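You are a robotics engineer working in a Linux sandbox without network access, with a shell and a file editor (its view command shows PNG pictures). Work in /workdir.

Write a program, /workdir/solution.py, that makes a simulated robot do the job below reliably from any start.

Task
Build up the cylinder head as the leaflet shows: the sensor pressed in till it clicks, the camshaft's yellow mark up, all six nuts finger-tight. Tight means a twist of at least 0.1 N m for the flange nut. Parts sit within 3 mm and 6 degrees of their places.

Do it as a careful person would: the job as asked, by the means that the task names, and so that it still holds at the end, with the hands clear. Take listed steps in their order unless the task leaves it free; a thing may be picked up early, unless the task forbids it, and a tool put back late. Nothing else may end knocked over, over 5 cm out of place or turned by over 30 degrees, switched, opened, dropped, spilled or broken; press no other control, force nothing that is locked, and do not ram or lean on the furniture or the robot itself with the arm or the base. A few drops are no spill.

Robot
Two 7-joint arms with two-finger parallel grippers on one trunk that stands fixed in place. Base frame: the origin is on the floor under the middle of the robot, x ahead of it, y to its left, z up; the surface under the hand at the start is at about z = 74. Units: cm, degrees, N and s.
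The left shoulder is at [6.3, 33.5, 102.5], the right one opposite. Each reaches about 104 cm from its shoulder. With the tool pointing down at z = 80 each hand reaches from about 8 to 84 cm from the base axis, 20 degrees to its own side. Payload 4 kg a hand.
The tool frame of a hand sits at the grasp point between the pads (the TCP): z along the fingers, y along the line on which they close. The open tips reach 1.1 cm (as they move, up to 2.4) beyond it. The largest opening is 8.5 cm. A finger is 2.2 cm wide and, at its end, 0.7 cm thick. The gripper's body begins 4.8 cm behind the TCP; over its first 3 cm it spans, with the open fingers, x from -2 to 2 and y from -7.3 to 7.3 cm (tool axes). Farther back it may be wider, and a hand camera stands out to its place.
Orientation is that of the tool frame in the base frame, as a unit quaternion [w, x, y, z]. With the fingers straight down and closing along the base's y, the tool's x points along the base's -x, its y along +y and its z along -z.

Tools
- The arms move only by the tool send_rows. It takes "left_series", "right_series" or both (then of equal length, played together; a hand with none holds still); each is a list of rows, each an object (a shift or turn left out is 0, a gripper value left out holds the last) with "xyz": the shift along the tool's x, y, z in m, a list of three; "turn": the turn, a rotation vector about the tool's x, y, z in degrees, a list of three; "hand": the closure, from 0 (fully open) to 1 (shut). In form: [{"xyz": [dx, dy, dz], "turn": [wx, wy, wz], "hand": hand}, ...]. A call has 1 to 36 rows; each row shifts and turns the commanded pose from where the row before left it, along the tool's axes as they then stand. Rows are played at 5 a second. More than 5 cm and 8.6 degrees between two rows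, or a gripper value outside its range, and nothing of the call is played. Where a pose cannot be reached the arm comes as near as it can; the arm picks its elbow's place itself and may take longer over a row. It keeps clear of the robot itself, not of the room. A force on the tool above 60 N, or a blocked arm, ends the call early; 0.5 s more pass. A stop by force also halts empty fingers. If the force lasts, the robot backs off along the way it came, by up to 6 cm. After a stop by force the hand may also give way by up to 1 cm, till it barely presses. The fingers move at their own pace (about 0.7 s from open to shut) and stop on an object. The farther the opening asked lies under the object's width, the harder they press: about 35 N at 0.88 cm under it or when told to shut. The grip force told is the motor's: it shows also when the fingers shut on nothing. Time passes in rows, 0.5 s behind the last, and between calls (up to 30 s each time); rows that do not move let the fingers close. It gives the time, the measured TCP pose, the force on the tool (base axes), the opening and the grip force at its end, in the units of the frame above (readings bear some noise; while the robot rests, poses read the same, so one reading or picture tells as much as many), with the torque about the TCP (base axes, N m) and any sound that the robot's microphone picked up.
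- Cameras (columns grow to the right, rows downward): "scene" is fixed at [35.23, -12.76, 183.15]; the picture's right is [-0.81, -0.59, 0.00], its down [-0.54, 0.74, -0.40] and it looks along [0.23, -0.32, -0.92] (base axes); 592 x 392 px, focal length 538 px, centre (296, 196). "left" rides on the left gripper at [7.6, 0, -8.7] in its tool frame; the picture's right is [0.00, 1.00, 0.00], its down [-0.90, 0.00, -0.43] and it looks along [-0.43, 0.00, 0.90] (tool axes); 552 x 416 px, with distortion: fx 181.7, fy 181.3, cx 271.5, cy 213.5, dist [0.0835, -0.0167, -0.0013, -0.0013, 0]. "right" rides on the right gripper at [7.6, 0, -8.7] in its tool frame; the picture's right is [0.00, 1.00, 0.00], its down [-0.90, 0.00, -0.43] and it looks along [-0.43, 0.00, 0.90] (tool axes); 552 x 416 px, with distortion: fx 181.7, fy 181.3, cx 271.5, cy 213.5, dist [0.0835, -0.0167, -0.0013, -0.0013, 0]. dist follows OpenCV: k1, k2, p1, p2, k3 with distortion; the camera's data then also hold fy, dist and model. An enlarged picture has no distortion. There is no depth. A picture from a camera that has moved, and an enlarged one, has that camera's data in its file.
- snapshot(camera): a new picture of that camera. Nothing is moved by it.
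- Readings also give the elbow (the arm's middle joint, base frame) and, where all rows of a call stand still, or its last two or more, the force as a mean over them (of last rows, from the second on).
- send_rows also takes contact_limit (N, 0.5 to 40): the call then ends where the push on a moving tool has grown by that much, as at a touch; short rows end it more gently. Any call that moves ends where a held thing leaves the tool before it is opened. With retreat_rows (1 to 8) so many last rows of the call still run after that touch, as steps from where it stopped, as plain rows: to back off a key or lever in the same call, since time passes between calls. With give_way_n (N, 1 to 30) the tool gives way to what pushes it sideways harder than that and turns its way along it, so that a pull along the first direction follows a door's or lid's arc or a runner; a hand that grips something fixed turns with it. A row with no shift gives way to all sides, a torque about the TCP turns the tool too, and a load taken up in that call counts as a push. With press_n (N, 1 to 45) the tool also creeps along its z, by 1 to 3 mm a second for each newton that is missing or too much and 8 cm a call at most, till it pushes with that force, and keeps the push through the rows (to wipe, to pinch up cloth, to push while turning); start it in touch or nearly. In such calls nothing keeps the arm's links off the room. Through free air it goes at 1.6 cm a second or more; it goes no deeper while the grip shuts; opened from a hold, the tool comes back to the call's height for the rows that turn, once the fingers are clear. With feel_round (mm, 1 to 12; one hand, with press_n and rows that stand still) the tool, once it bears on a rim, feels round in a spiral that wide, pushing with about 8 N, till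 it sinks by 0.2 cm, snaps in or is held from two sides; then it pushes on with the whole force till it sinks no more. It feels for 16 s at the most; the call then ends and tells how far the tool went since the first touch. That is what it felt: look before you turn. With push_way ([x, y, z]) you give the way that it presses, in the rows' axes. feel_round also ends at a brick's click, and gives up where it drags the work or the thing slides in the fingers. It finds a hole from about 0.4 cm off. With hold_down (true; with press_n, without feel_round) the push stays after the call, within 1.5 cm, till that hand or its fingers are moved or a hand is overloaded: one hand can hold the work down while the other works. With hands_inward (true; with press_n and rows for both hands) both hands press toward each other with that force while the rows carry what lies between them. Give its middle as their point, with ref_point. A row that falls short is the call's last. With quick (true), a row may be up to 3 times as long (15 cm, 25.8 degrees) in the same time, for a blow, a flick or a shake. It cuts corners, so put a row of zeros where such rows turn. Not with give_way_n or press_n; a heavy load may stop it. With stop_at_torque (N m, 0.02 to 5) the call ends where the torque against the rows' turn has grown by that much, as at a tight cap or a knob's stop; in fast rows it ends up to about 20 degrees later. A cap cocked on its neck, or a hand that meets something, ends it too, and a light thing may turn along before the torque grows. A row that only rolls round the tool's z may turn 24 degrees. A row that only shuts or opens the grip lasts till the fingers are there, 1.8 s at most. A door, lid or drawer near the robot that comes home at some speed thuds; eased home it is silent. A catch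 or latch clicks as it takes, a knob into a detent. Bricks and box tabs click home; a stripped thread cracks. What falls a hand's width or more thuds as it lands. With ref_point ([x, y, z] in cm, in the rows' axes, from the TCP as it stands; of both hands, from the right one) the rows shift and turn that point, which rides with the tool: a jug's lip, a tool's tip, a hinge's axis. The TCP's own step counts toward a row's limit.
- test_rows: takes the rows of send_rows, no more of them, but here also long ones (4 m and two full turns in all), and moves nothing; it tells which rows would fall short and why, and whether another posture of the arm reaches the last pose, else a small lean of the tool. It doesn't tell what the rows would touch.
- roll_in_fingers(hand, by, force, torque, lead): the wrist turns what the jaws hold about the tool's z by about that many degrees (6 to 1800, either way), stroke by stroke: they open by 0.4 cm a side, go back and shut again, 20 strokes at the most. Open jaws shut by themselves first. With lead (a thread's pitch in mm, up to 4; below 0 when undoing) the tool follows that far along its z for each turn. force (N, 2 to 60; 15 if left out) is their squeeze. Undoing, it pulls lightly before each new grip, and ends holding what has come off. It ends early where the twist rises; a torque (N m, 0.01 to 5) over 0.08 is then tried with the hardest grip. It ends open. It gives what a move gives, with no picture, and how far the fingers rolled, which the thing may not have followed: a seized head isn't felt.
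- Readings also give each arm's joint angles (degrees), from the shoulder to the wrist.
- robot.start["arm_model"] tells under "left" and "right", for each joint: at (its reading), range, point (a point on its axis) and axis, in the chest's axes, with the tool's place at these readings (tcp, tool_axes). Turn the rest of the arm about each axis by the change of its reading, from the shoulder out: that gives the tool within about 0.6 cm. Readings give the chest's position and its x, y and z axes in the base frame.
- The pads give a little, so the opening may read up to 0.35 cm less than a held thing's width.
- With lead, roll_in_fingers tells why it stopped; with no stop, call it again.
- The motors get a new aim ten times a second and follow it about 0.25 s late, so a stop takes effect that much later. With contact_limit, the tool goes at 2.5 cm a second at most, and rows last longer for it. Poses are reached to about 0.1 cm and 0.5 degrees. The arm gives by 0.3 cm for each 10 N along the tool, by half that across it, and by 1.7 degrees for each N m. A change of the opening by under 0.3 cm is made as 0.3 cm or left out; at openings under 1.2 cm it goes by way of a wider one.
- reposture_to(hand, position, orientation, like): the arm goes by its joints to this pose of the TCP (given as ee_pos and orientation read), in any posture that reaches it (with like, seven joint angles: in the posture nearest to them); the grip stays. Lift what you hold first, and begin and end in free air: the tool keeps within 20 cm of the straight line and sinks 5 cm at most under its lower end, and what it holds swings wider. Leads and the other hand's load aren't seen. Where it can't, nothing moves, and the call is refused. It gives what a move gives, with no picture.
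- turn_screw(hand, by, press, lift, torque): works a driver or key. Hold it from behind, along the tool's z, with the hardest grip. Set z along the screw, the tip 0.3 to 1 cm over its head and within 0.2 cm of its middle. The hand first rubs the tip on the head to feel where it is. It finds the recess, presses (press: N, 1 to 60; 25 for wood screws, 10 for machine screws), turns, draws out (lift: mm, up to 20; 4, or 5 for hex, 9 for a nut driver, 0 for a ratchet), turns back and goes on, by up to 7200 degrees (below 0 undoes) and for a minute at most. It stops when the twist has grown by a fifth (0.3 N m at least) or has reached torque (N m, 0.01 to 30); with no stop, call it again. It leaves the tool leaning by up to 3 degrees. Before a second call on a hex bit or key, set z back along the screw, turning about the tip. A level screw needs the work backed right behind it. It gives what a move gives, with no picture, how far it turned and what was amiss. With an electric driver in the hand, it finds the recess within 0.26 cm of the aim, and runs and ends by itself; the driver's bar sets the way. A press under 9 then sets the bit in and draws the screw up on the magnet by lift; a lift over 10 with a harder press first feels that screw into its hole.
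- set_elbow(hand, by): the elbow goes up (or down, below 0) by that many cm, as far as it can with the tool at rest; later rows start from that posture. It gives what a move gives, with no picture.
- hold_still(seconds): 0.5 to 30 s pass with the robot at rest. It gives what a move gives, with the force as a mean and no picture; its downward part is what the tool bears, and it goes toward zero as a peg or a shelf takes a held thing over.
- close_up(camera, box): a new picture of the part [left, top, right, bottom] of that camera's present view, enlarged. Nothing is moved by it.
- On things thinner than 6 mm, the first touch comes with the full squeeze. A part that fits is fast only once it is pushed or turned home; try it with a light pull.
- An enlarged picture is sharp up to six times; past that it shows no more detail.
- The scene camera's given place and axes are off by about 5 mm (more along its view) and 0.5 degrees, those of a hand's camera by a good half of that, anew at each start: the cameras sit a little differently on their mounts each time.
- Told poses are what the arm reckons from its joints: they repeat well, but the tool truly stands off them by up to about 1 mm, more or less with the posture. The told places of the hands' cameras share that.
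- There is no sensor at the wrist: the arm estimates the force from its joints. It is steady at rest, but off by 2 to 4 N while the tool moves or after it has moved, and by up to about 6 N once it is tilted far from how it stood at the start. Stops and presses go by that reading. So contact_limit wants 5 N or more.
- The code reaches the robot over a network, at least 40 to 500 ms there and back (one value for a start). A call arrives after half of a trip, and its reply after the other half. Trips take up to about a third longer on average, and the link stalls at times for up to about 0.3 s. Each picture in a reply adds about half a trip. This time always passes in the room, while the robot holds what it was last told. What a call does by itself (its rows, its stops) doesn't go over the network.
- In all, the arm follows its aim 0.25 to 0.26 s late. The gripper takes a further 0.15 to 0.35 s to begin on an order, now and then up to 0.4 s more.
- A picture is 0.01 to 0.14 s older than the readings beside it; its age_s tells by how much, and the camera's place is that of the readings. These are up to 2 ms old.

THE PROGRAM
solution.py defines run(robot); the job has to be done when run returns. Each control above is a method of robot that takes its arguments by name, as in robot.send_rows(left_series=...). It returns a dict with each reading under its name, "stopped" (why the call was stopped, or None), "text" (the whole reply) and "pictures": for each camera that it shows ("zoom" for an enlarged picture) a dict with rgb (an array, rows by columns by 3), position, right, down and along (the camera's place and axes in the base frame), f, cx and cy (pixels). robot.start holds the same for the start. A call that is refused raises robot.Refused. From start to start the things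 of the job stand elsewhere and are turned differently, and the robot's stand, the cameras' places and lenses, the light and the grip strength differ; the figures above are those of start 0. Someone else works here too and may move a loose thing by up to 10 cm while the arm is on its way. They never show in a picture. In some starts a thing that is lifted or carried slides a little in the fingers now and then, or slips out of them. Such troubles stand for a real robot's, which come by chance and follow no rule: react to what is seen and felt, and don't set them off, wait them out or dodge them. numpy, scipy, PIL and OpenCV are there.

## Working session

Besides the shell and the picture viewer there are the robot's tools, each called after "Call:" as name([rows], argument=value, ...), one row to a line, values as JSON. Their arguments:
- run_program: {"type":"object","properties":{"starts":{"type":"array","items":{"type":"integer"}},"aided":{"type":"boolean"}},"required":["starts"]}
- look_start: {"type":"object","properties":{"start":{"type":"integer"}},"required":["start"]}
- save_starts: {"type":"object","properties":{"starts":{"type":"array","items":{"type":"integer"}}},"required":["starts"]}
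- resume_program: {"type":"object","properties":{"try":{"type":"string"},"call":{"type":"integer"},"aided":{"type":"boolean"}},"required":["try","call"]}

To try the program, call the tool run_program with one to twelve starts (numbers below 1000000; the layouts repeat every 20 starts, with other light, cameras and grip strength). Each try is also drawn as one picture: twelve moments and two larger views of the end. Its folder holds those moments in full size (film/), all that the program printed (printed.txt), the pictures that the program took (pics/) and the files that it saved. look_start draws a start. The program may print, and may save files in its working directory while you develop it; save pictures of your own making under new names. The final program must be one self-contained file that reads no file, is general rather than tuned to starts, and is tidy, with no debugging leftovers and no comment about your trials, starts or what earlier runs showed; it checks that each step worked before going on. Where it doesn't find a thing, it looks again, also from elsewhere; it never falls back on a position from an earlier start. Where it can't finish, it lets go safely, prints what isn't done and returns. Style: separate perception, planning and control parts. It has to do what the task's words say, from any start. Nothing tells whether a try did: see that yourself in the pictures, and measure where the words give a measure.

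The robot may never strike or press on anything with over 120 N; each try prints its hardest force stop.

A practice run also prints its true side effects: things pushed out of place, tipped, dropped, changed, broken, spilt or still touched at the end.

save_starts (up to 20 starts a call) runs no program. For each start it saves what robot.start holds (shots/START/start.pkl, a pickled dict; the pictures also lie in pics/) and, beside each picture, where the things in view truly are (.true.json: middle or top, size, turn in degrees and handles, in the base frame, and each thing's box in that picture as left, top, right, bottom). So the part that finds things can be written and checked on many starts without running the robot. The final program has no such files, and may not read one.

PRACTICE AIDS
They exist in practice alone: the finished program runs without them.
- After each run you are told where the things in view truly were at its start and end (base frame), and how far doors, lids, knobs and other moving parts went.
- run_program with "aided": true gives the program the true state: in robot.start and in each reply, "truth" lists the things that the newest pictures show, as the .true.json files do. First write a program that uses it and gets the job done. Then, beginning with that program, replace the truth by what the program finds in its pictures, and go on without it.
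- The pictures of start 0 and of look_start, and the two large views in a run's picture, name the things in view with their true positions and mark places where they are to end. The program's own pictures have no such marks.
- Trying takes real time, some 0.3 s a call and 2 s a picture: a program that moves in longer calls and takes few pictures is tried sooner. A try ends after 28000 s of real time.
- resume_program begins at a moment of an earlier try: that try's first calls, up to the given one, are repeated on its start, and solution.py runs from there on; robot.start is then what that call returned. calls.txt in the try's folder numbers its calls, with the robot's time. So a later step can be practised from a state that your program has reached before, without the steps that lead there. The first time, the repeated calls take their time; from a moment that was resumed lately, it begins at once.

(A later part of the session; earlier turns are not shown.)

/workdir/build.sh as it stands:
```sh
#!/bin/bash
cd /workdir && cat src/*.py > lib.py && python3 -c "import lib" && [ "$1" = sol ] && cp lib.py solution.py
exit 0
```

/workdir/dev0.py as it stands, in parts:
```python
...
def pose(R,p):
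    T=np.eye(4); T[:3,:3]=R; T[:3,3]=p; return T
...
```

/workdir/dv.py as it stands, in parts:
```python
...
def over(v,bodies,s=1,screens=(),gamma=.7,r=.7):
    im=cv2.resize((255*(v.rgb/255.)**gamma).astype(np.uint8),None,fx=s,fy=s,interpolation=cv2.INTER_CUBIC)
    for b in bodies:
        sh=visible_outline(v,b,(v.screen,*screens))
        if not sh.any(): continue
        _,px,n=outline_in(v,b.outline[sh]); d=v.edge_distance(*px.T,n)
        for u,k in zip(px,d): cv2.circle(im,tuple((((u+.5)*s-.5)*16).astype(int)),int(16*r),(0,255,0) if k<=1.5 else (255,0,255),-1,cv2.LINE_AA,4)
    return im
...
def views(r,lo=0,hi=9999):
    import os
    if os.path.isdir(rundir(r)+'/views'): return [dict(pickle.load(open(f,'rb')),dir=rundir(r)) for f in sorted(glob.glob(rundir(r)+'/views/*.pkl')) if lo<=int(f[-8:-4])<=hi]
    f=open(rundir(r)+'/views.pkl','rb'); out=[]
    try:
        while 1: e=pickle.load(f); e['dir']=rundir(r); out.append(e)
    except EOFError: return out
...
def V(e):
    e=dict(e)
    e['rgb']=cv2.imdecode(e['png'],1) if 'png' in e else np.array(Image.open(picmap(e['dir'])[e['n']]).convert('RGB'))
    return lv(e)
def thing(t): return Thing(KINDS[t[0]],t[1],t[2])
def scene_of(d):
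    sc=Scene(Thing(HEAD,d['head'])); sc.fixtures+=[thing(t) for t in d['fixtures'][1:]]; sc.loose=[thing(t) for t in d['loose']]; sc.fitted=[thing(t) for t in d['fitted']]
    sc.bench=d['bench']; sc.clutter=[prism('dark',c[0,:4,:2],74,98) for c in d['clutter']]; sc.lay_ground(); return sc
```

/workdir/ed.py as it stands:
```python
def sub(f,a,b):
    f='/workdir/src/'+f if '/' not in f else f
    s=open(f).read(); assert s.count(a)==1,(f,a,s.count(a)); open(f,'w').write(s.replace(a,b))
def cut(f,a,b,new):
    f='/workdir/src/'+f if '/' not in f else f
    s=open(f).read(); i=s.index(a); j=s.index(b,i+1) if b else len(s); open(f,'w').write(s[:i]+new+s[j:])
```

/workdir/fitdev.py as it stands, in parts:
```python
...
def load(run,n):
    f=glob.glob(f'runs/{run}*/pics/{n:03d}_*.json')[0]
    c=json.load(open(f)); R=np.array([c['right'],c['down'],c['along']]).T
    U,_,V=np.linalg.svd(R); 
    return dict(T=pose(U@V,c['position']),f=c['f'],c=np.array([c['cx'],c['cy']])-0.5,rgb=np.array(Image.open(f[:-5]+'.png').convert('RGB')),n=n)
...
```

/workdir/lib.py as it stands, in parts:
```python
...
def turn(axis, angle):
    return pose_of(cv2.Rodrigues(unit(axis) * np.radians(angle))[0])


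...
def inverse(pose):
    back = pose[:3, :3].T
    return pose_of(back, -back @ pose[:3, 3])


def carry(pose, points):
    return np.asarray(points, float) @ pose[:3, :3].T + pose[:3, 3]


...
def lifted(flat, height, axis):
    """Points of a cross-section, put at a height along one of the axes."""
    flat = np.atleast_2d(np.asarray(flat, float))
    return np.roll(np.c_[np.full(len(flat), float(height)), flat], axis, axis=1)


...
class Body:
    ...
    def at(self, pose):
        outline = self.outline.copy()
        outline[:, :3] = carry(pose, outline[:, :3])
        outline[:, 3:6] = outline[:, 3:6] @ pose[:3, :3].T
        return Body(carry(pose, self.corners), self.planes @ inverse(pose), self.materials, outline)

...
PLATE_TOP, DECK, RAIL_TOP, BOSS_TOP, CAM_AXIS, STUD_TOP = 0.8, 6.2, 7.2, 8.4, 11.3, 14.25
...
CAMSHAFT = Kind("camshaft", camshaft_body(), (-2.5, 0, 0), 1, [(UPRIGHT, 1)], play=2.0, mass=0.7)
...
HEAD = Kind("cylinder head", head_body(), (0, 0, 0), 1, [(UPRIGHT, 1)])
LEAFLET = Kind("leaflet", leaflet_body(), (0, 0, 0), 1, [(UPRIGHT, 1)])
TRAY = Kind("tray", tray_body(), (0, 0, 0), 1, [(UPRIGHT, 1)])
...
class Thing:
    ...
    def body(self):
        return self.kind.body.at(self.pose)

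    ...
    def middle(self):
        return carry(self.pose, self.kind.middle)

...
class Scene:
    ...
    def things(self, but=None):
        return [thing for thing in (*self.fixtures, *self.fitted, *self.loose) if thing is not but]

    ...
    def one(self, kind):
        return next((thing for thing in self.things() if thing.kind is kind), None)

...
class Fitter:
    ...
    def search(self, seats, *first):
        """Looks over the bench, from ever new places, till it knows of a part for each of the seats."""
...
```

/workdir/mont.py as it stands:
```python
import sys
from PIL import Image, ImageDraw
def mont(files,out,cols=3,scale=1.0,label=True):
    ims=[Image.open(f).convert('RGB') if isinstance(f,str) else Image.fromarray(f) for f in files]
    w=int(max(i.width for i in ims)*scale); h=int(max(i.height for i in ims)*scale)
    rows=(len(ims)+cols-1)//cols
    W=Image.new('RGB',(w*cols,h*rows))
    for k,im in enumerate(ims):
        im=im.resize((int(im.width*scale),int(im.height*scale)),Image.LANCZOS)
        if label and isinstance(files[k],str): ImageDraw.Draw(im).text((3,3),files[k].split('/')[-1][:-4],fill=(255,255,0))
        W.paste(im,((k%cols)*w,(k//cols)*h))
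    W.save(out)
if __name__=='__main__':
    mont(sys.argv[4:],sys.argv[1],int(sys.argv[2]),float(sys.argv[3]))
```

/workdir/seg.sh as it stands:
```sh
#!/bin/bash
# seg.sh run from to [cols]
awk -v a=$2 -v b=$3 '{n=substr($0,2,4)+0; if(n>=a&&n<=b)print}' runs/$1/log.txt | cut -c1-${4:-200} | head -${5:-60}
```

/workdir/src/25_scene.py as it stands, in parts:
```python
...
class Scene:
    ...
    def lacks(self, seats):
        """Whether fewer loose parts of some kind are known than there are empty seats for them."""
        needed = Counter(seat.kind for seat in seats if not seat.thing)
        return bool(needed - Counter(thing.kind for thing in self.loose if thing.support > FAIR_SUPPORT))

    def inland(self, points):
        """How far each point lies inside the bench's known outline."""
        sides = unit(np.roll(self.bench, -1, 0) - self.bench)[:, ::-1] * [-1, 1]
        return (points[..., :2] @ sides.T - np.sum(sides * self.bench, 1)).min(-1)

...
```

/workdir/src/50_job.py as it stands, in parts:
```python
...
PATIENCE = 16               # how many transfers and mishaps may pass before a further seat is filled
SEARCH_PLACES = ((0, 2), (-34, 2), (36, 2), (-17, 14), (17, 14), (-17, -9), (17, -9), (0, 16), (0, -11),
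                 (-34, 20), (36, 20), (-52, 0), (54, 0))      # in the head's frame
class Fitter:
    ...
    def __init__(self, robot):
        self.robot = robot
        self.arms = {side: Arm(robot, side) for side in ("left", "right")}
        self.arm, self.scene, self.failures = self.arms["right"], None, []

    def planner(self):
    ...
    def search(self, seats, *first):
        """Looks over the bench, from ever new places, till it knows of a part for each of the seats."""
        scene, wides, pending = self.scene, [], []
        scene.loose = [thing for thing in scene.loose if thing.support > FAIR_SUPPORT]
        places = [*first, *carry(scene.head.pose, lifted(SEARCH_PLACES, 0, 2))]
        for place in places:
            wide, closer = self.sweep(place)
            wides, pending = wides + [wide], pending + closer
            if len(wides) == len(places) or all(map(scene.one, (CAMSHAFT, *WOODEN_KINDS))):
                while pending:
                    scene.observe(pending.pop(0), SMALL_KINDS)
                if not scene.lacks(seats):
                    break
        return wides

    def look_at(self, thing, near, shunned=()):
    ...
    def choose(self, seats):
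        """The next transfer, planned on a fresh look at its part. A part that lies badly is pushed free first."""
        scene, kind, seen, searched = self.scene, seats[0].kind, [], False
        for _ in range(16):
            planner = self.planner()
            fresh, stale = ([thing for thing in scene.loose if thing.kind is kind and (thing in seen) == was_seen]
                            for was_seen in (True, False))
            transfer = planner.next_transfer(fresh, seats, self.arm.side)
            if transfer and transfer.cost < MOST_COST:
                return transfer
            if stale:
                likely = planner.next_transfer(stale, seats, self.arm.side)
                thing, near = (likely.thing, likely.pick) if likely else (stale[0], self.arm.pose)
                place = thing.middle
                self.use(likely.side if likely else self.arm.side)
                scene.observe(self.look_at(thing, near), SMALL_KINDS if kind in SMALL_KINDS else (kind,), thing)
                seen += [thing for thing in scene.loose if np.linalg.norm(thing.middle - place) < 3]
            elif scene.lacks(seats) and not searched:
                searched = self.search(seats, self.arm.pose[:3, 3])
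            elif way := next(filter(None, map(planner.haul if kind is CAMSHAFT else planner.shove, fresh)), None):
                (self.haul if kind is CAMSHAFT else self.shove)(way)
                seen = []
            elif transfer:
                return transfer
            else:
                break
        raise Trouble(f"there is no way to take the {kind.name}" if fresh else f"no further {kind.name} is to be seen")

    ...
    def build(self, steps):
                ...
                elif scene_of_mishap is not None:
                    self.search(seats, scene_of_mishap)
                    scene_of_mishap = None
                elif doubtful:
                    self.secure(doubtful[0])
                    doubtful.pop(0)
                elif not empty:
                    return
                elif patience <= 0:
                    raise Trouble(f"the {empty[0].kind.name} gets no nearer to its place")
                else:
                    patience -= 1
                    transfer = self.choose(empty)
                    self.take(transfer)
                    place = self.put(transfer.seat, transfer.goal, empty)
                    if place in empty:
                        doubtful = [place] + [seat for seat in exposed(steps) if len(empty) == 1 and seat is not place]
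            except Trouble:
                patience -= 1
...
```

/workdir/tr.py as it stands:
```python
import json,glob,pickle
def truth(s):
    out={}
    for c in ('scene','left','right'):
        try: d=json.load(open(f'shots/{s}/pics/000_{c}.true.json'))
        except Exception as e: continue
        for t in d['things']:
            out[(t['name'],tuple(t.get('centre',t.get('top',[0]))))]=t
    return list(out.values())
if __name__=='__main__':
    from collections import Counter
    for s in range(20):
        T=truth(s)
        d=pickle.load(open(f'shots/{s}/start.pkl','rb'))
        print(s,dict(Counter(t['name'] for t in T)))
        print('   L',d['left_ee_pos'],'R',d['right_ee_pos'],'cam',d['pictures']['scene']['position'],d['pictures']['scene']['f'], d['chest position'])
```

```bash
cd /workdir && export OMP_NUM_THREADS=1 && python3 - <<'E'
from ed import *
sub('25_scene.py','''    def inland(self, points):''','''    def candidates(self, kind):
        """The loose parts of that kind; but only those in the head, if there are any, as they are in the way."""
        loose = [thing for thing in self.loose if thing.kind is kind]
        return [thing for thing in loose if thing.middle[2] > self.level + DECK and kind is not CAMSHAFT] or loose

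    def inland(self, points):''')
sub('50_job.py','''            fresh, stale = ([thing for thing in scene.loose if thing.kind is kind and (thing in seen) == was_seen]
                            for was_seen in (True, False))''','''            fresh, stale = ([thing for thing in scene.candidates(kind) if (thing in seen) == was_seen]
                            for was_seen in (True, False))''')
sub('50_job.py','''        places = [*first, *carry(scene.head.pose, lifted(SEARCH_PLACES, 0, 2))]
''','''        aside = 7 * turn(Z, 137 * self.vain_searches)[:2, 0] * (self.vain_searches > 0)
        places = [*first, *carry(scene.head.pose, lifted(SEARCH_PLACES + aside, 0, 2))]
''')
sub('50_job.py','''                if not scene.lacks(seats):
                    break
        return wides''','''                if not scene.lacks(seats):
                    return wides
        self.vain_searches += 1
        return wides''')
sub('50_job.py','''        self.arm, self.scene, self.failures = self.arms["right"], None, []
''','''        self.arm, self.scene = self.arms["right"], None
        self.failures, self.vain_searches = [], 0
''')
sub('50_job.py','''                if patience <= 0:
                    raise
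''','''                if patience <= 0 or self.vain_searches > MOST_VAIN_SEARCHES:
                    raise
''')
sub('50_job.py','''SEARCH_PLACES = (''','''MOST_VAIN_SEARCHES = 8
SEARCH_PLACES = (''')
E
./build.sh; cp stub.py solution.py; cp -r src src_v5
```

```text
(no output)
```

Call:
run_program(starts=[41,42,45,48,49,51,53,54,55,59,64,78], aided=true)

```text
start 41: the simulator could not run this start; take another

start 42: the simulator could not run this start; take another

start 45: the simulator could not run this start; take another

start 48: the simulator could not run this start; take another

start 49: the simulator could not run this start; take another

start 51: the simulator could not run this start; take another

start 53: the simulator could not run this start; take another

start 54: the simulator could not run this start; take another

start 55: the simulator could not run this start; take another

start 59: the simulator could not run this start; take another

start 64: the simulator could not run this start; take another

start 78: the simulator could not run this start; take another
```

```bash
cd /workdir; ls runs | tail -16; for d in runs/026*; do echo $d $(wc -l < $d/log.txt) $(tail -1 $d/log.txt | cut -c1-150); done 2>&1 | head -20; free -m; df -h /workdir /tmp | cat; uptime; ps aux --sort=-rss | head -5 | cut -c1-200
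```

```text
025_start31
025_start44
025_start47
025_start64
026_start41
026_start42
026_start45
026_start48
026_start49
026_start51
026_start53
026_start54
026_start55
026_start59
026_start64
026_start78
runs/026_start41 95 [ 147 261.4] . reposture r 0 {'hand': 'right', 'position': [19.76, -60.89, 111.81], 'orientation': [0.003, 0.852, -0.524, 0.0], 'like': [-57.99999
runs/026_start42 107 [ 157 285.9] held w 5.89 F [1.4, -0.8, 2.0] M [0.14, 0.18, -0.07]
runs/026_start45 103 [ 155 300.9] offset l [-0.04, 0.09, 0.01]
runs/026_start48 106 [ 145 265.0] seated s 0.8 [-0.03, -0.02, 0.03, 0.18, 0.18, 0.22]
runs/026_start49 104 [ 144 276.7] TAKE r follower[35.23, 3.63, 0.65] up[0.0, 0.0, 1.0] s0.80 cost 1.6 w 5.9 lean 8 8 hold [0.05, 0.0, 2.34] -> [-3.5, 0.0, 8.2]
runs/026_start51 109 [ 168 332.6] held w 1.36 F [-0.2, -0.1, -2.8] M [-0.25, -0.24, 0.04]
runs/026_start53 108 [ 158 337.0] held w 5.87 F [-2.1, 1.2, -0.6] M [-0.08, -0.2, -0.14]
runs/026_start54 115 [ 175 371.8] PUT follower seat [-3.5, 0.0, 8.2]
runs/026_start55 85 [ 151 267.7] lower False [-0.0, 0.4, 1.78]
runs/026_start59 110 [ 154 291.5] seated s 0.73 [0.04, 0.01, -0.01, 0.35, -0.1, -0.05]
runs/026_start64 96 [ 146 292.2] held w 5.88 F [-0.7, -1.1, 0.9] M [0.24, -0.12, -0.1]
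runs/026_start78 100 [ 144 292.6] PUT follower seat [7.0, 0.0, 8.2]
               total        used        free      shared  buff/cache   available
Mem:            3984         355        3482          13         369        3629
Swap:              0           0           0
Filesystem      Size  Used Avail Use% Mounted on
/dev/vda        252G  2.8G   79G   4% /
/dev/vda        252G  2.8G   79G   4% /
 22:29:23 up 11:55,  0 users,  load average: 16.60, 25.44, 25.17
USER       PID %CPU %MEM    VSZ   RSS TTY      STAT START   TIME COMMAND
root         1  0.2  0.3  65260 13280 ?        S<Ll 10:34   1:42 /process_api --firecracker-init --addr 0.0.0.0:2024 --max-ws-buffer-size 32768 --block-local-connections --log-vsock-port 5002 --contro
agent     5284  0.0  0.1   7112  4212 ?        R    22:29   0:00 ps aux --sort=-rss
agent     5286  0.0  0.0   7696  3364 ?        S    22:29   0:00 cut -c1-200
```

```bash
cd /workdir && dmesg 2>/dev/null | grep -i -E "oom|killed" | tail -3; for d in runs/026*; do echo == $d; grep -E "TROUBLE|SLID|SURVEY|SHOVE|searched|END|lower False|reposture|stop \[" $d/log.txt | cut -c1-235 | sed "s/'head': 1, 'leaflet': 1, //; s/'hand': 'right', 'position.*like/like/; s/'hand': 'left', 'position.*like/like/" | head -8; done
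```

```text
== runs/026_start41
[   4   15.8]    . reposture r 0 {like': [-35.0, -23.7, 0.0, 95.5, 22.7, 91.7, -28.9]} [19.97, -60.99, 111.54] F [-1.3, -1.6, 0.1] w 8.
[  38   59.1] SURVEY [66.18, -3.46, 74.0] -89.99 {'tray': 1, 'rest': 1, 'block': 1, 'camshaft': 1, 'cap': 3, 'adjuster': 4, 'nut': 6, 'follower': 4, 'sensor': 1} clutter [] cal [True, True] cpu 9
[  56   98.2]    . reposture r 0 {like': [-63.599999999999994, -0.9, 0.0, 94.7, 0.6, 86.1, 0.6]} [57.66, -46.29, 37.42] F [-1.1, -1.9, 
[  90  162.3]    . reposture l 0 {like': [-62.9, -1.6, 0.0, 94.6, 1.0, 86.7, -0.1]} [-64.32, -46.29, 37.8] F [1.7, -0.8, 0.9] w 8.51  
[ 104  189.0]   PUT adjuster stop [13.2, -12.0, -0.1]
[ 137  241.0]   inhand SLID s 0.82 [-0.12, 0.03, 0.13, 0.48, -2.59, 0.09] true-fit [0.02, -0.22, -0.03] tilt 3
[ 147  261.4]    . reposture r 0 {like': [-57.99999999999999, -5.9, 0.0, 95.3, 5.8, 86.8, -5.6]} [57.39, -46.43, 37.85] F [-1.3, -0.3, 1
== runs/026_start42
[  26   41.1] SURVEY [66.05, 6.47, 74.0] -90.02 {'tray': 1, 'rest': 1, 'block': 1, 'camshaft': 1, 'cap': 3, 'nut': 6, 'follower': 4, 'sensor': 1, 'adjuster': 4} clutter [] cal [True, True] cpu 7
[  46   87.2]    . reposture r 0 {like': [-61.8, -2.6, 0.0, 95.1, 2.3, 86.3, -1.3]} [67.52, -46.03, 37.64] F [1.5, 0.8, 0.8] w 8.53  
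[  93  174.9]   PUT adjuster stop [21.2, -10.4, -0.1]
== runs/026_start45
[   2    6.8]    . reposture l 0 {like': [-63.0, -1.4, 0.0, 94.8, 0.9, 86.3, -0.2]} [20.02, 60.92, 111.58] F [-0.6, 0.3, -0.1] w 8.5  
[   5   18.2]    . reposture r 0 {like': [-62.8, -1.8, 0.0, 95.0, 1.4, 86.3, -0.3]} [20.0, -61.01, 111.5] F [-1.6, 0.6, 0.5] w 8.5  
[   8   23.1]    . reposture r 0 {like': [-63.2, -1.2, 0.0, 94.8, 0.8, 86.3, 0.3]} [48.46, -102.25, 37.74] F [-1.5, 0.7, 0.5] w 8.5  
[  43   68.8] SURVEY [56.18, 44.25, 74.0] -45.05 {'rest': 1, 'tray': 1, 'block': 1, 'camshaft': 1, 'sensor': 1, 'follower': 4, 'adjuster': 4, 'cap': 3, 'nut': 6} clutter [] cal [True, True] cpu 10
== runs/026_start48
[   2    9.8]    . reposture l 0 {like': [-63.0, -1.6, 0.0, 95.1, 1.0, 86.1, 0.2]} [20.06, 61.06, 111.42] F [-0.7, 1.5, -0.1] w 8.53  
[   5   17.9]    . reposture r 0 {like': [-19.6, -34.4, 0.0, 95.5, 31.7, 98.3, -42.4]} [20.07, -61.0, 111.48] F [-0.6, 0.6, 1.2] w 8.53  
[  28   33.9] SURVEY [51.34, -42.12, 74.0] -135.04 {'tray': 1, 'rest': 1, 'block': 1, 'camshaft': 1, 'sensor': 1, 'nut': 6, 'follower': 4, 'adjuster': 4, 'cap': 3} clutter [] cal [True, True] cpu 7
[ 120  226.1] TROUBLE grasp the roller follower is not where it was
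[ 127  234.0]   searched 1 lacks False ['follower[-45.8, 1.08, 0.65] up[-0.0, -0.0, 1.0] s0.78']
== runs/026_start49
[   2    9.8]    . reposture l 0 {like': [-63.5, -1.3, 0.0, 95.0, 0.5, 86.0, 0.4]} [19.96, 60.96, 111.44] F [0.9, -1.5, -0.7] w 8.53  
[   5   17.4]    . reposture r 0 {like': [-63.0, -1.5, 0.0, 95.2, 0.9, 85.8, 0.1]} [20.04, -61.01, 111.45] F [-0.6, 1.8, -1.3] w 8.53 
[  25   38.5] SURVEY [47.79, -45.65, 74.0] -135.0 {'rest': 1, 'block': 1, 'tray': 1, 'camshaft': 1, 'cap': 3, 'nut': 6, 'sensor': 1, 'follower': 4, 'adjuster': 4} clutter [] cal [True, True] cpu 7
[ 142  271.4]   PUT follower stop [35.23, 3.5, 0.0]
== runs/026_start51
[   4   19.1]    . reposture r 0 {like': [-56.8, 7.0, 0.0, 92.7, 6.8, 86.2, -6.7]} [19.97, -61.0, 111.45] F [0.1, 0.6, 0.3] w 8.53  
[  43   69.3] SURVEY [65.94, 1.4, 74.0] -90.03 {'tray': 1, 'rest': 1, 'block': 1, 'camshaft': 1, 'follower': 4, 'nut': 6, 'adjuster': 4, 'sensor': 1, 'cap': 3} clutter [] cal [True, True] cpu 9
[  93  164.7]    . reposture r 0 {like': [-63.6, -1.4, 0.0, 95.3, 0.5, 85.6, 0.5]} [62.39, -45.99, 37.36] F [1.2, 1.1, -0.4] w 8.48  
[ 135  240.1] TROUBLE grasp the roller follower is not where it was
[ 142  246.8]   searched 1 lacks False ['follower[-44.16, 6.4, 0.65] up[0.0, 0.0, 1.0] s0.73']
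== runs/026_start53
[  28   44.8] SURVEY [66.0, 1.52, 74.0] -90.08 {'tray': 1, 'rest': 1, 'block': 1, 'camshaft': 1, 'follower': 4, 'nut': 6, 'adjuster': 4, 'sensor': 1, 'cap': 3} clutter [] cal [True, True] cpu 7
== runs/026_start54
[   2   10.2]    . reposture l 0 {like': [-63.1, -1.7, 0.0, 95.1, 1.2, 86.2, 0.0]} [19.98, 61.08, 111.47] F [0.8, -0.1, 0.0] w 8.51  
[  42   45.0] SURVEY [51.33, -49.17, 74.0] -134.97 {'tray': 1, 'rest': 1, 'block': 1, 'follower': 4, 'adjuster': 5, 'nut': 6, 'sensor': 1, 'cap': 3, 'camshaft': 1} clutter [] cal [True, True] cpu 10
== runs/026_start55
[  17   32.1]    . reposture r 0 {like': [-63.300000000000004, -1.0, 0.0, 94.7, 0.5, 86.3, 0.3]} [62.37, -46.0, 37.55] F [-0.3, -0.5, 0
[  30   43.5] SURVEY [65.94, 1.46, 74.0] -89.97 {'tray': 1, 'rest': 1, 'block': 1, 'camshaft': 1, 'cap': 3, 'sensor': 1, 'follower': 4, 'nut': 6, 'adjuster': 4} clutter [] cal [True, True] cpu 8
[  67  106.4] TROUBLE inspect the lash adjuster does not sit in its place
[  79  123.4]    . reposture r 0 {like': [-63.0, -1.2, 0.0, 95.0, 0.8, 86.0, 0.2]} [62.6, -45.78, 37.34] F [0.4, -0.6, 0.6] w 8.48  
[  87  141.4]    . reposture r 0 {like': [-63.1, -1.2, 0.0, 94.8, 0.9, 86.2, 0.4]} [62.58, -45.86, 37.55] F [0.2, 0.2, -0.6] w 8.48  
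[ 110  178.9]    . reposture r 0 {like': [-61.2, -3.6, 0.0, 96.0, 2.9, 85.6, -2.1]} [62.35, -46.18, 37.33] F [1.1, 0.0, -1.1] w 8.48  
[ 125  208.2]   searched 14 lacks True ['follower[0.12, -10.19, 0.65] up[0.0, -0.0, 1.0] s0.74', 'nut[6.34, -11.11, 0.5] up[-0.0, -0.0, 1.0] s0.85']
[ 129  222.3]    . reposture r 0 {like': [-54.9, -8.5, 0.0, 95.9, 8.2, 86.1, -8.7]} [62.49, -45.96, 37.3] F [-0.1, -0.5, 0.6] w 8.48  
== runs/026_start59
[   2    9.4]    . reposture l 0 {like': [-63.3, -1.2, 0.0, 94.9, 0.7, 86.1, 0.3]} [19.99, 61.02, 111.45] F [1.0, -0.5, 0.4] w 8.5  
[   5   20.7]    . reposture r 0 {like': [-57.699999999999996, -6.4, 0.0, 95.4, 6.0, 86.5, -5.9]} [19.94, -61.05, 111.54] F [0.1, -0.1,
[  24   45.1]    . reposture l 0 {like': [-63.3, -0.9, 0.0, 94.1, 0.8, 86.7, 0.5]} [-69.69, -46.21, 37.76] F [0.3, -0.3, 0.8] w 8.5  
[  29   48.7] SURVEY [66.21, -8.56, 74.0] -90.03 {'tray': 1, 'rest': 1, 'block': 1, 'camshaft': 1, 'cap': 3, 'follower': 4, 'sensor': 1, 'adjuster': 4, 'nut': 6} clutter [] cal [True, True] cpu 7
[  47   90.7]    . reposture r 0 {like': [-62.3, -2.3, 0.0, 95.2, 1.7, 86.3, -0.8]} [52.34, -46.44, 37.7] F [0.2, 0.2, 0.7] w 8.5  
[ 114  224.8]   inhand SLID s 0.73 [-0.1, -0.01, 0.16, -0.35, -3.62, -0.42] true-fit [-0.01, 0.26, 0.05] tilt 4
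== runs/026_start64
[   2   11.3]    . reposture l 0 {like': [-54.4, -8.8, 0.0, 95.6, 8.7, 86.6, -9.3]} [20.0, 60.97, 111.51] F [-0.9, 0.0, 0.5] w 8.53  
[  36   63.0] SURVEY [66.15, 16.56, 74.0] -89.9 {'rest': 1, 'tray': 1, 'block': 1, 'sensor': 1, 'follower': 4, 'adjuster': 4, 'cap': 3, 'nut': 6, 'camshaft': 1} clutter [] cal [True, True] cpu 10
== runs/026_start78
[  25   45.1] SURVEY [66.08, -3.49, 74.0] -90.01 {'tray': 1, 'rest': 1, 'block': 1, 'camshaft': 1, 'follower': 4, 'adjuster': 4, 'nut': 6, 'sensor': 1, 'cap': 3} clutter [] cal [True, True] cpu 7
[  60  112.6]    . reposture r 0 {like': [-61.900000000000006, -2.7, 0.0, 95.4, 2.3, 86.1, -1.4]} [57.45, -46.31, 37.53] F [0.4, 0.0, 0.
```

```bash
cd /workdir && ./seg.sh 026_start55 31 70 210 40; echo ...; ./seg.sh 026_start55 126 160 210 30
```

```text
[  32   52.5]   looked adjuster[-11.13, -13.47, 1.6] up[0.0, -0.0, 1.0] s0.83 => ['adjuster[-11.13, -13.47, 1.6] up[-0.0, -0.0, 1.0] s0.83']
[  32   52.5] TAKE r adjuster[-11.13, -13.47, 1.6] up[-0.0, -0.0, 1.0] s0.83 cost 1.72 w 1.2 lean 7 8 hold [-0.2, -0.0, 4.38] -> [-7.0, -2.2, 5.61]
[  34   56.1]   lying [-0.03, -0.02, 0.0, -0.0, 0.0, 0.03] s 0.86 146
[  38   62.0]   held w 1.2 F [1.0, -1.0, -0.7] M [0.03, 0.23, -0.02]
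[  40   64.8]   inhand  s 0.8 [0.01, -0.01, 0.0, 0.35, -0.02, 0.03] true-fit [0.05, 0.02, -0.04] tilt 0
[  40   64.8]   head s 0.8 352 [-0.06, -0.01, -0.02, -0.02, 0.0, -0.09]
[  40   64.8]   offset r [0.06, 0.01, 0.02]
[  42   68.6]   lower True [0.0, 0.0, -0.06]
[  44   71.2]   PUT adjuster seat [-7.0, -2.2, 5.0]
[  46   73.5]   head s 0.71 785 [0.0, -0.02, -0.05, 0.0, 0.0, -0.01]
[  46   73.5]   offset r [0.06, 0.03, 0.08]
[  46   73.5]   seated s 0.68 [0.02, -0.01, 0.05, -0.07, -0.19, 0.01]
[  48   77.2]   looked adjuster[-28.23, -13.1, 2.45] up[-0.0, 0.0, 1.0] s0.56 => ['adjuster[-28.54, -13.7, 1.6] up[0.0, 0.0, 1.0] s0.69']
[  48   77.2] TAKE r adjuster[-28.54, -13.7, 1.6] up[0.0, 0.0, 1.0] s0.69 cost 2.09 w 1.2 lean 15 15 hold [-0.39, -0.0, 4.31] -> [3.5, -2.2, 5.79]
[  49   79.0]    . set_elbow r 0 {'hand': 'right', 'by': 25} [-21.66, -12.02, 9.88] F [0.3, -0.3, 1.0] w 8.53  {'right hand out of reach, approached as far as the arm can': 'row 1'}
[  51   82.0]   lying [0.64, 0.45, 0.0, -0.0, -0.01, 0.31] s 0.67 132
[  55   88.1]   held w 1.2 F [-0.1, -0.8, -0.2] M [0.05, 0.02, 0.0]
[  57   91.5]   inhand  s 0.63 [-0.03, 0.01, -0.01, -0.71, 0.05, -0.2] true-fit [0.54, -0.01, -0.82] tilt 0
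[  57   91.5]   head s 0.78 372 [0.02, 0.01, 0.03, -0.0, -0.0, -0.05]
[  57   91.5]   offset r [0.04, 0.01, 0.04]
[  59   95.5]    . send_rows r 9 {'contact_limit': 6.0} [4.19, -2.19, 10.48] F [0.1, -0.1, 1.4] w 1.2 stopped in row 9 (right hand): the force on the tool changed 
[  59   95.5]   lower True [-0.04, 0.0, 0.41]
[  61   97.8]   PUT adjuster seat [3.5, -2.2, 5.0]
[  63  100.3]   head s 0.69 833 [0.02, -0.01, -0.04, 0.0, -0.0, 0.01]
[  63  100.3]   head s 0.69 836 [0.02, -0.01, -0.04, 0.0, -0.0, 0.01]
[  63  100.3]   offset r [0.02, 0.02, 0.09]
[  63  100.3]   seated s 0.26 [-0.04, -0.06, -0.56, -0.93, -0.29, 0.0]
[  65  103.0]   head s 0.81 764 [-0.02, 0.01, 0.0, -0.01, 0.0, 0.04]
[  65  103.0]   offset r [0.03, 0.01, 0.09]
[  65  103.0]   seated s 0.38 [0.01, -0.02, 0.05, -0.01, -0.05, -0.02]
[  67  106.4]   head s 0.81 844 [0.0, -0.01, 0.02, -0.02, -0.01, -0.02]
[  67  106.4]   offset r [0.03, 0.01, 0.07]
[  67  106.4]   seated s 0.47 [0.14, -0.09, 0.3, 12.99, 8.77, 3.35]
[  67  106.4] TROUBLE inspect the lash adjuster does not sit in its place
[  70  110.0]   backed off [6.46, -6.0, 19.53] load False
...
[ 127  212.5]   head s 0.7 879 [0.06, 0.03, -0.01, 0.0, 0.0, -0.01]
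[ 127  212.5]   offset r [-0.03, -0.01, 0.08]
[ 127  212.5]   seated s 0.67 [0.01, -0.0, 0.03, -0.03, -0.3, 0.02]
[ 129  222.3]    . reposture r 0 {'hand': 'right', 'position': [20.02, -61.05, 111.34], 'orientation': [0.001, 0.853, -0.522, 0.003], 'like': [-54.9, -8.5, 0.0, 95.9, 8.2, 86.1, -8.7]} [62.49, -45.96, 37.3] F [
[ 131  226.2]   looked adjuster[-42.63, -3.18, 1.6] up[0.0, -0.0, 1.0] s0.59 => ['adjuster[-42.63, -3.36, 1.6] up[0.0, -0.0, 1.0] s0.74']
[ 131  226.2] TAKE l adjuster[-42.63, -3.36, 1.6] up[0.0, -0.0, 1.0] s0.74 cost 1.72 w 1.2 lean 8 8 hold [-0.2, -0.0, 4.38] -> [7.0, -2.2, 5.61]
[ 133  229.9]   lying [-0.01, 0.03, -0.0, -0.0, 0.0, 0.21] s 0.82 142
[ 137  235.6]   held w 1.15 F [0.7, -1.1, -0.2] M [0.08, 0.04, 0.1]
[ 139  240.0]   inhand  s 0.7 [0.18, 0.01, 0.04, -0.8, 0.05, -0.14] true-fit [-0.26, -0.0, 0.32] tilt 1
[ 139  240.0]   head s 0.7 405 [0.04, 0.02, -0.0, -0.01, -0.0, -0.19]
[ 139  240.0]   offset l [-0.04, -0.02, 0.0]
[ 141  243.3]    . send_rows l 11 {'contact_limit': 6.0} [6.46, -2.21, 11.71] F [0.7, -0.3, 0.4] w 1.15 stopped in row 5 (left hand): the force on the tool changed  
[ 142  247.0]    . send_rows l 8 {'press_n': 10, 'feel_round': 3} [6.28, -2.12, 11.01] F [-0.1, -0.8, 1.8] w 1.15 stopped in row 8 (left hand): it sank and bears again, or is {'the left tool went since the firs
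[ 142  247.0]   lower False [-0.28, 0.06, 0.99]
[ 144  249.6]    . set_elbow l 0 {'hand': 'left', 'by': 25} [6.29, -2.13, 12.51] F [0.8, 0.1, 0.1] w 1.15  {'left hand out of reach, approached as far as the arm can': 'row 1'}
[ 146  252.0]   inhand SLID s 0.79 [-0.01, 0.01, 0.2, -0.46, 10.52, -0.01] true-fit [0.02, -0.08, 0.09] tilt 10
[ 148  255.0]   inhand  s 0.77 [0.0, 0.01, 0.0, -0.32, 0.01, 0.0] true-fit [-0.03, -0.05, 0.1] tilt 0
[ 148  255.0]   head s 0.75 303 [0.01, -0.01, -0.01, -0.0, -0.0, -0.14]
[ 148  255.0]   offset l [-0.05, -0.01, 0.01]
[ 149  256.4]    . send_rows l 4 {'contact_limit': 6.0} [3.48, -2.14, 13.04] F [-0.2, -2.0, 0.5] w 1.15 stopped in row 4 (left hand): the force on the tool changed  
[ 150  257.8]    . send_rows l 12 {'contact_limit': 6.0} [3.5, -2.09, 13.03] F [0.6, -1.3, 0.4] w 1.15 stopped in row 4 (left hand): the force on the tool changed  
[ 151  267.7]    . send_rows l 8 {'press_n': 10, 'feel_round': 3} [3.52, -1.88, 11.86] F [1.0, 0.2, 0.6] w 1.15 stopped in row 8 (left hand): it sank and bears again, or is {'the left tool went since the first 
[ 151  267.7]   lower False [-0.0, 0.4, 1.78]
```

```bash
cd /workdir && export OMP_NUM_THREADS=1 && cat > c11.py <<'E'
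from dv import *
run=sys.argv[1]; ims=[]
for n in map(int,sys.argv[2:]):
    e=views(run,n,n)[0]; v=V(e); sc=scene_of(e['scene']); B=[t.body for t in sc.things() if t.kind not in(HEAD,LEAFLET)]
    if e['load']: B.append(thing(e['load']).body.at(e['pose']))
    im=over(v,B,1,[HEAD.body.at(sc.head.pose)],r=.5); cv2.putText(im,str(n),(5,20),0,.7,(255,255,0),2); ims.append(im)
while len(ims)%3: ims.append(ims[0]*0)
Image.fromarray(np.vstack([np.hstack(ims[i:i+3]) for i in range(0,len(ims),3)])).save('v/m.png')
E
python3 c11.py 026_start55 48 51 57 63 65 139; python3 - <<'E'
from tr import truth
from dv import *
sc=scene_of(pickle.load(open('runs/026_start55/scene.pkl','rb')))
for t in truth(15):
    if 'adj' in t['name']: print(carry(inverse(sc.head.pose),t['centre']).round(2),t['tilt'])
print(carry(inverse(sc.head.pose),sc.one(TRAY).pose[:3,3]))
E
```

```text
[-11.25 -13.43   1.8 ] 0
[-28.25 -13.12   2.7 ] 0
[-34.54  10.98   1.8 ] 0
[-42.64  -3.31   1.8 ] 0
[-2.66478465e+01 -6.45159609e+00 -6.92370377e-04]
```

View /workdir/v/m.png

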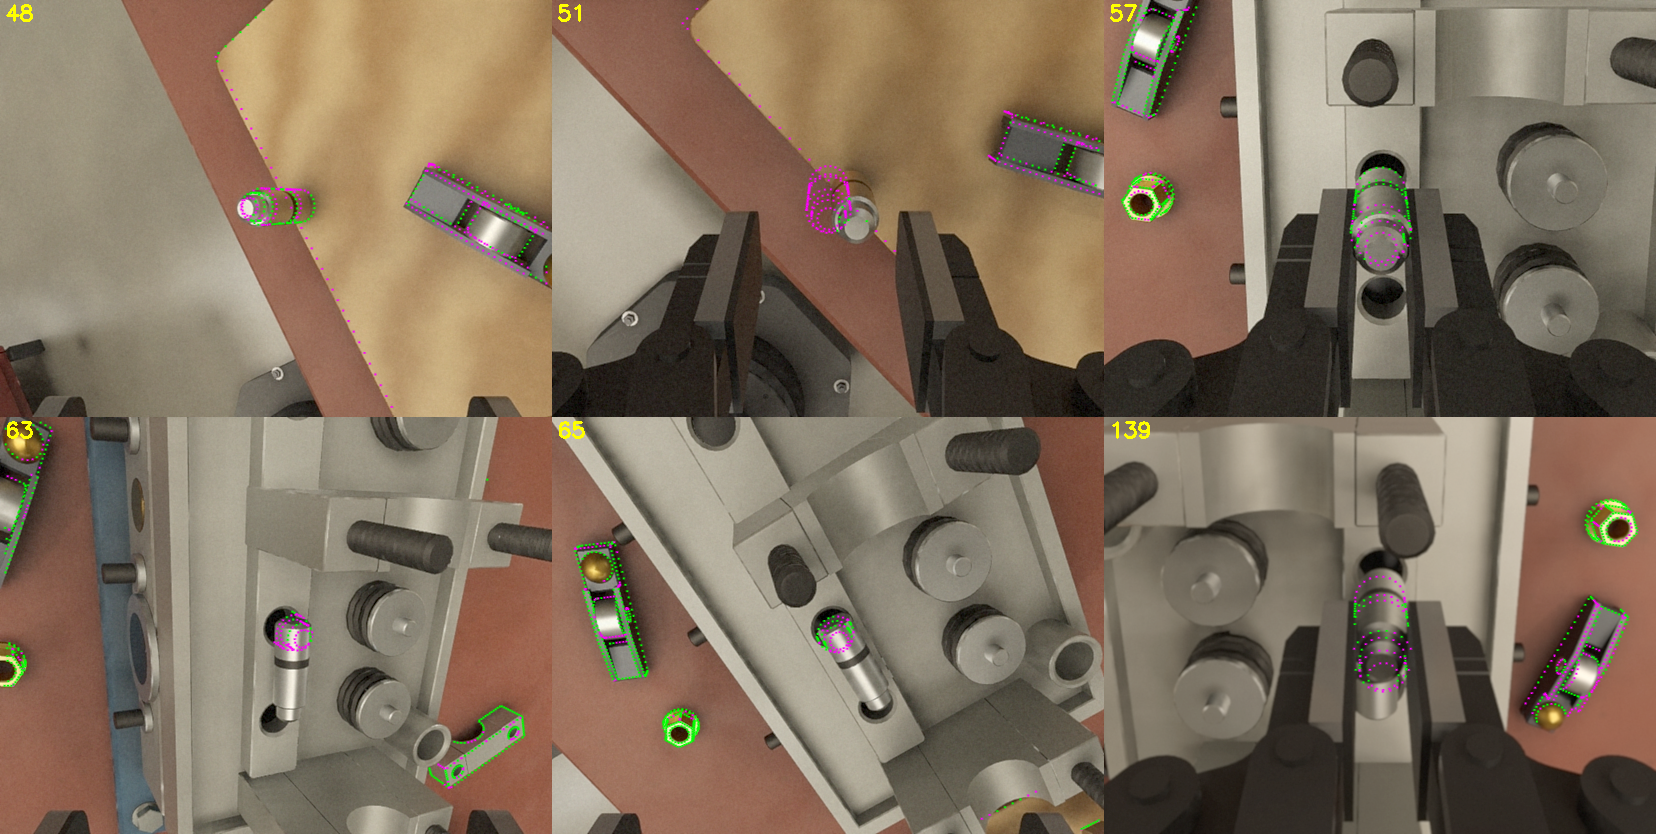

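```bash
cd /workdir && export OMP_NUM_THREADS=1
cat > c12.py <<'E'
import re,glob,ast
for f in sorted(glob.glob('runs/02[06]_*/log.txt')):
    kind=None; r=f.split('/')[1][:3]+'/'+f.split('start')[1][:2]
    for l in open(f):
        m=re.search(r'TAKE . (\w+)\[.* w ([\d.]+) lean (\d+) (\d+)',l)
        if m: kind=m.groups()
        m=re.search(r'inhand (SLID)? ?s ([\d.]+) (\[.*?\]) ?(?:true-fit (\[.*?\]) tilt (\d+))?',l)
        if m:
            d=ast.literal_eval(m[3]); t=m[4] and ast.literal_eval(m[4])
            if m[1] or (t and max(abs(t[0]),abs(t[2]))>.17) or float(m[2])<.6: print(r,l[1:5],*kind,m[1] or '-',m[2],[d[i] for i in(0,2,4)],t,m[5])
        m=re.search(r'lower (\w+) (\[.*\])',l)
        if m and (m[1]=='False' or ast.literal_eval(m[2])[2]>.15): print(r,l[1:5],*kind,'LOWER',m[1],m[2])
        m=re.search(r'lying (\[.*\]) s ([\d.]+)',l)
        if m and (max(map(abs,ast.literal_eval(m[1])[:2]))>.2 or float(m[2])<.6): print(r,l[1:5],*kind,'LYING',ast.literal_eval(m[1])[:2],m[2])
E
python3 c12.py | head -70; python3 c5.py 026_start55 s 48 v | head -30
```

```text
020/40   36 adjuster 1.2 7 8 - 0.82 [0.02, -0.0, 0.06] [0.18, 0.06, -0.12] 2
020/40  112 follower 5.9 7 8 LOWER seat [-7.0, 0.0, 8.2]
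020/40  128 follower 5.9 0 0 LOWER seat [3.5, 0.0, 8.2]
020/40  177 follower 1.4 30 30 LOWER seat [-3.5, 0.0, 8.2]
020/43   72 adjuster 1.2 30 60 LOWER True [0.04, 0.06, 0.18]
020/43  140 follower 5.9 7 8 LOWER seat [-7.0, -0.0, 8.2]
020/43  156 follower 5.9 15 15 LOWER seat [-3.5, 0.0, 8.2]
020/43  172 follower 5.9 7 8 LOWER seat [3.5, -0.0, 8.2]
020/43  202 follower 5.9 8 8 LOWER seat [7.0, 0.0, 8.2]
020/44  242 follower 5.9 7 8 LOWER seat [3.5, 0.0, 8.2]
020/44  258 follower 5.9 0 0 LOWER seat [-3.5, -0.0, 8.2]
020/44  274 follower 5.9 7 8 LOWER seat [-7.0, 0.0, 8.2]
020/46  141 follower 5.9 8 8 LOWER seat [3.5, 0.0, 8.2]
020/46  157 follower 5.9 11 8 LOWER seat [-7.0, 0.0, 8.2]
020/46  173 follower 5.9 15 15 LOWER seat [7.0, 0.0, 8.2]
020/46  187 follower 5.9 45 45 LOWER True [-0.03, 0.13, 0.27]
020/46  235 follower 5.9 15 15 LOWER seat [-3.5, 0.0, 8.2]
020/46  300 camshaft 1.9 15 15 SLID 0.73 [-0.03, 0.4, 3.82] [0.0, -0.13, 0.02] 4
020/46  336 cap 6.6 15 15 SLID 0.84 [-0.07, 0.22, 0.7] [-0.04, -0.07, -0.05] 1
020/46  379 nut 1.3 7 8 LOWER True [0.17, -0.06, 0.19]
020/47  140 follower 5.9 7 8 LOWER seat [3.5, 0.0, 8.2]
020/47  156 follower 5.9 7 8 LOWER seat [-7.0, 0.0, 8.2]
020/47  172 follower 5.9 7 8 LOWER seat [-3.5, 0.0, 8.2]
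020/50   98 adjuster 1.2 8 8 LOWER True [0.05, 0.04, 0.18]
020/50  128 adjuster 1.2 0 0 SLID 0.78 [0.02, -0.11, -6.1] [0.11, 0.02, -0.0] 84
020/50  186 follower 5.9 7 8 LOWER seat [-3.5, 0.0, 8.2]
020/50  202 follower 5.9 7 8 LOWER seat [-7.0, 0.0, 8.2]
020/50  251 follower 5.9 8 8 LOWER seat [7.0, 0.0, 8.2]
020/50  281 follower 5.9 8 8 LOWER seat [3.5, 0.0, 8.2]
020/50  379 cap 1.8 0 0 - 0.93 [0.16, 0.02, 0.09] [-0.11, -0.03, 0.23] 0
020/52  133 follower 5.9 8 8 LOWER seat [-7.0, 0.0, 8.2]
020/52  149 follower 5.9 15 15 LOWER seat [7.0, -0.0, 8.2]
020/52  165 follower 1.4 8 8 LOWER seat [3.5, -0.0, 8.2]
020/52  197 follower 5.9 7 8 LOWER seat [-3.5, -0.0, 8.2]
020/56  108 adjuster 0.9 0 0 LYING [0.0, 0.0] 0.0
020/56  140 follower 5.9 7 8 LOWER seat [3.5, 0.0, 8.2]
020/56  156 follower 5.9 7 8 LOWER seat [-7.0, 0.0, 8.2]
020/56  172 follower 5.9 8 8 LOWER seat [7.0, 0.0, 8.2]
020/56  188 follower 1.4 20 8 LOWER seat [-3.5, 0.0, 8.2]
020/56  538 nut 1.3 15 15 LOWER True [0.01, 0.06, 0.18]
020/57  133 follower 5.9 7 8 LOWER seat [-3.5, 0.0, 8.2]
020/57  149 follower 5.9 8 8 LOWER seat [-7.0, -0.0, 8.2]
020/57  165 follower 5.9 7 8 LOWER seat [3.5, 0.0, 8.2]
020/57  177 follower 1.4 8 8 SLID 0.93 [0.09, -0.34, 6.9] [0.04, -0.05, -0.0] 8
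020/57  197 follower 5.9 8 8 LOWER seat [7.0, 0.0, 8.2]
020/57  218 sensor 1.9 45 45 LOWER True [-0.43, -0.2, 0.19]
020/58  112 follower 5.9 7 8 LOWER seat [-7.0, 0.0, 8.2]
020/58  128 follower 5.9 8 8 LOWER seat [-3.5, 0.0, 8.2]
020/58  144 follower 5.9 15 15 LOWER seat [7.0, 0.0, 8.2]
020/58  161 follower 5.9 8 8 LOWER seat [3.5, 0.0, 8.2]
020/58  197 sensor 1.9 0 0 LOWER True [0.03, 0.03, 0.16]
020/58  318 cap 1.8 0 0 LOWER True [0.02, -0.04, 1.52]
020/58  734 cap 6.6 14 15 LYING [-0.1, -0.07] 0.59
020/58  740 cap 6.6 14 15 - 0.44 [-0.05, -0.01, 0.42] [-0.09, 0.01, -0.03] 2
020/58  876 cap 1.8 16 15 LOWER True [0.03, 0.02, 0.28]
020/58  998 cap 1.8 15 15 LOWER True [0.1, 0.02, 1.76]
026/41  137 follower 5.9 8 8 SLID 0.82 [-0.12, 0.13, -2.59] [0.02, -0.22, -0.03] 3
026/41  143 follower 5.9 8 8 LOWER seat [-7.0, -0.0, 8.2]
026/42   89 adjuster 1.2 30 60 - 0.9 [-0.01, -0.02, 0.06] [-0.19, 0.03, -0.06] 0
026/42   91 adjuster 1.2 30 60 LOWER True [0.06, -0.01, 0.17]
026/42  131 follower 5.9 7 8 LOWER seat [3.5, 0.0, 8.2]
026/42  147 follower 5.9 8 8 LOWER seat [-7.0, 0.0, 8.2]
026/45   69 adjuster 1.2 7 8 - 0.8 [-0.01, -0.0, 0.01] [0.18, 0.01, -0.07] 1
026/45  127 follower 5.9 7 8 LOWER seat [3.5, -0.0, 8.2]
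026/45  143 follower 5.9 7 8 LOWER seat [-7.0, 0.0, 8.2]
026/48  114 follower 5.9 7 8 LOWER seat [3.5, 0.0, 8.2]
026/48  143 follower 5.9 30 30 LOWER seat [-7.0, 0.0, 8.2]
026/49  110 follower 5.9 0 0 LOWER seat [-7.0, 0.0, 8.2]
026/49  126 follower 5.9 7 8 LOWER seat [3.5, 0.0, 8.2]
026/51   69 adjuster 1.2 7 8 - 0.8 [-0.0, -0.0, 0.05] [0.2, 0.09, -0.1] 1
view 48
   match 11.8 [-23.5, -6.8, 0.8]
    settle ng cap[-23.6, -6.7, 1.8] up[0.0, -0.0, 1.0] yaw129 s0.44/81
    stands True
   match 12.3 [-24.0, -7.2, 2.6]
    settle llower[-23.9, -7.3, 1.9] up[-0.07, 0.13, -0.99] yaw122 s0.83/156
    stands True
   match 11.0 [-23.9, -7.3, 2.6]
    settle llower[-23.8, -7.2, 1.9] up[0.08, 0.12, -0.99] yaw-58 s0.74/147
    stands True
   match 11.7 [-23.5, -6.8, 2.6]
    settle ng cap[-23.6, -6.7, 1.6] up[0.0, -0.0, -1.0] yaw-51 s0.42/107
    stands True
   match 9.9 [-23.5, -7.8, 1.5]
    settle llower[-23.8, -7.0, 1.5] up[-1.0, 0.0, -0.0] yaw-64 s0.51/125
    stands True
   match 12.5 [-24.0, -7.3, 0.8]
    settle llower[-23.9, -7.3, 1.5] up[-0.0, 0.0, 1.0] yaw122 s0.85/194
    stands True
 recognise 7913 [484. 225.] -> llower[-23.9, -7.3, 1.5] up[-0.0, 0.0, 1.0] yaw122 s0.85/194 False
   match 2.8 [-29.6, -17.5, 0.6]
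    settle juster[-29.3, -15.9, 0.6] up[-1.0, -0.0, -0.0] yaw-98 s0.26/145
   match 2.3 [-28.6, -14.0, -0.1]
    settle juster[-28.5, -13.7, 1.6] up[0.0, 0.0, 1.0] yaw93 s0.69/131
    stands True
   match 2.8 [-28.1, -17.7, 0.6]
    settle juster[-28.8, -16.1, 0.6] up[-1.0, 0.0, -0.0] yaw-67 s0.19/142
 recognise 1607 [263. 208.] -> juster[-28.5, -13.7, 1.6] up[0.0, 0.0, 1.0] yaw93 s0.69/131 True
```

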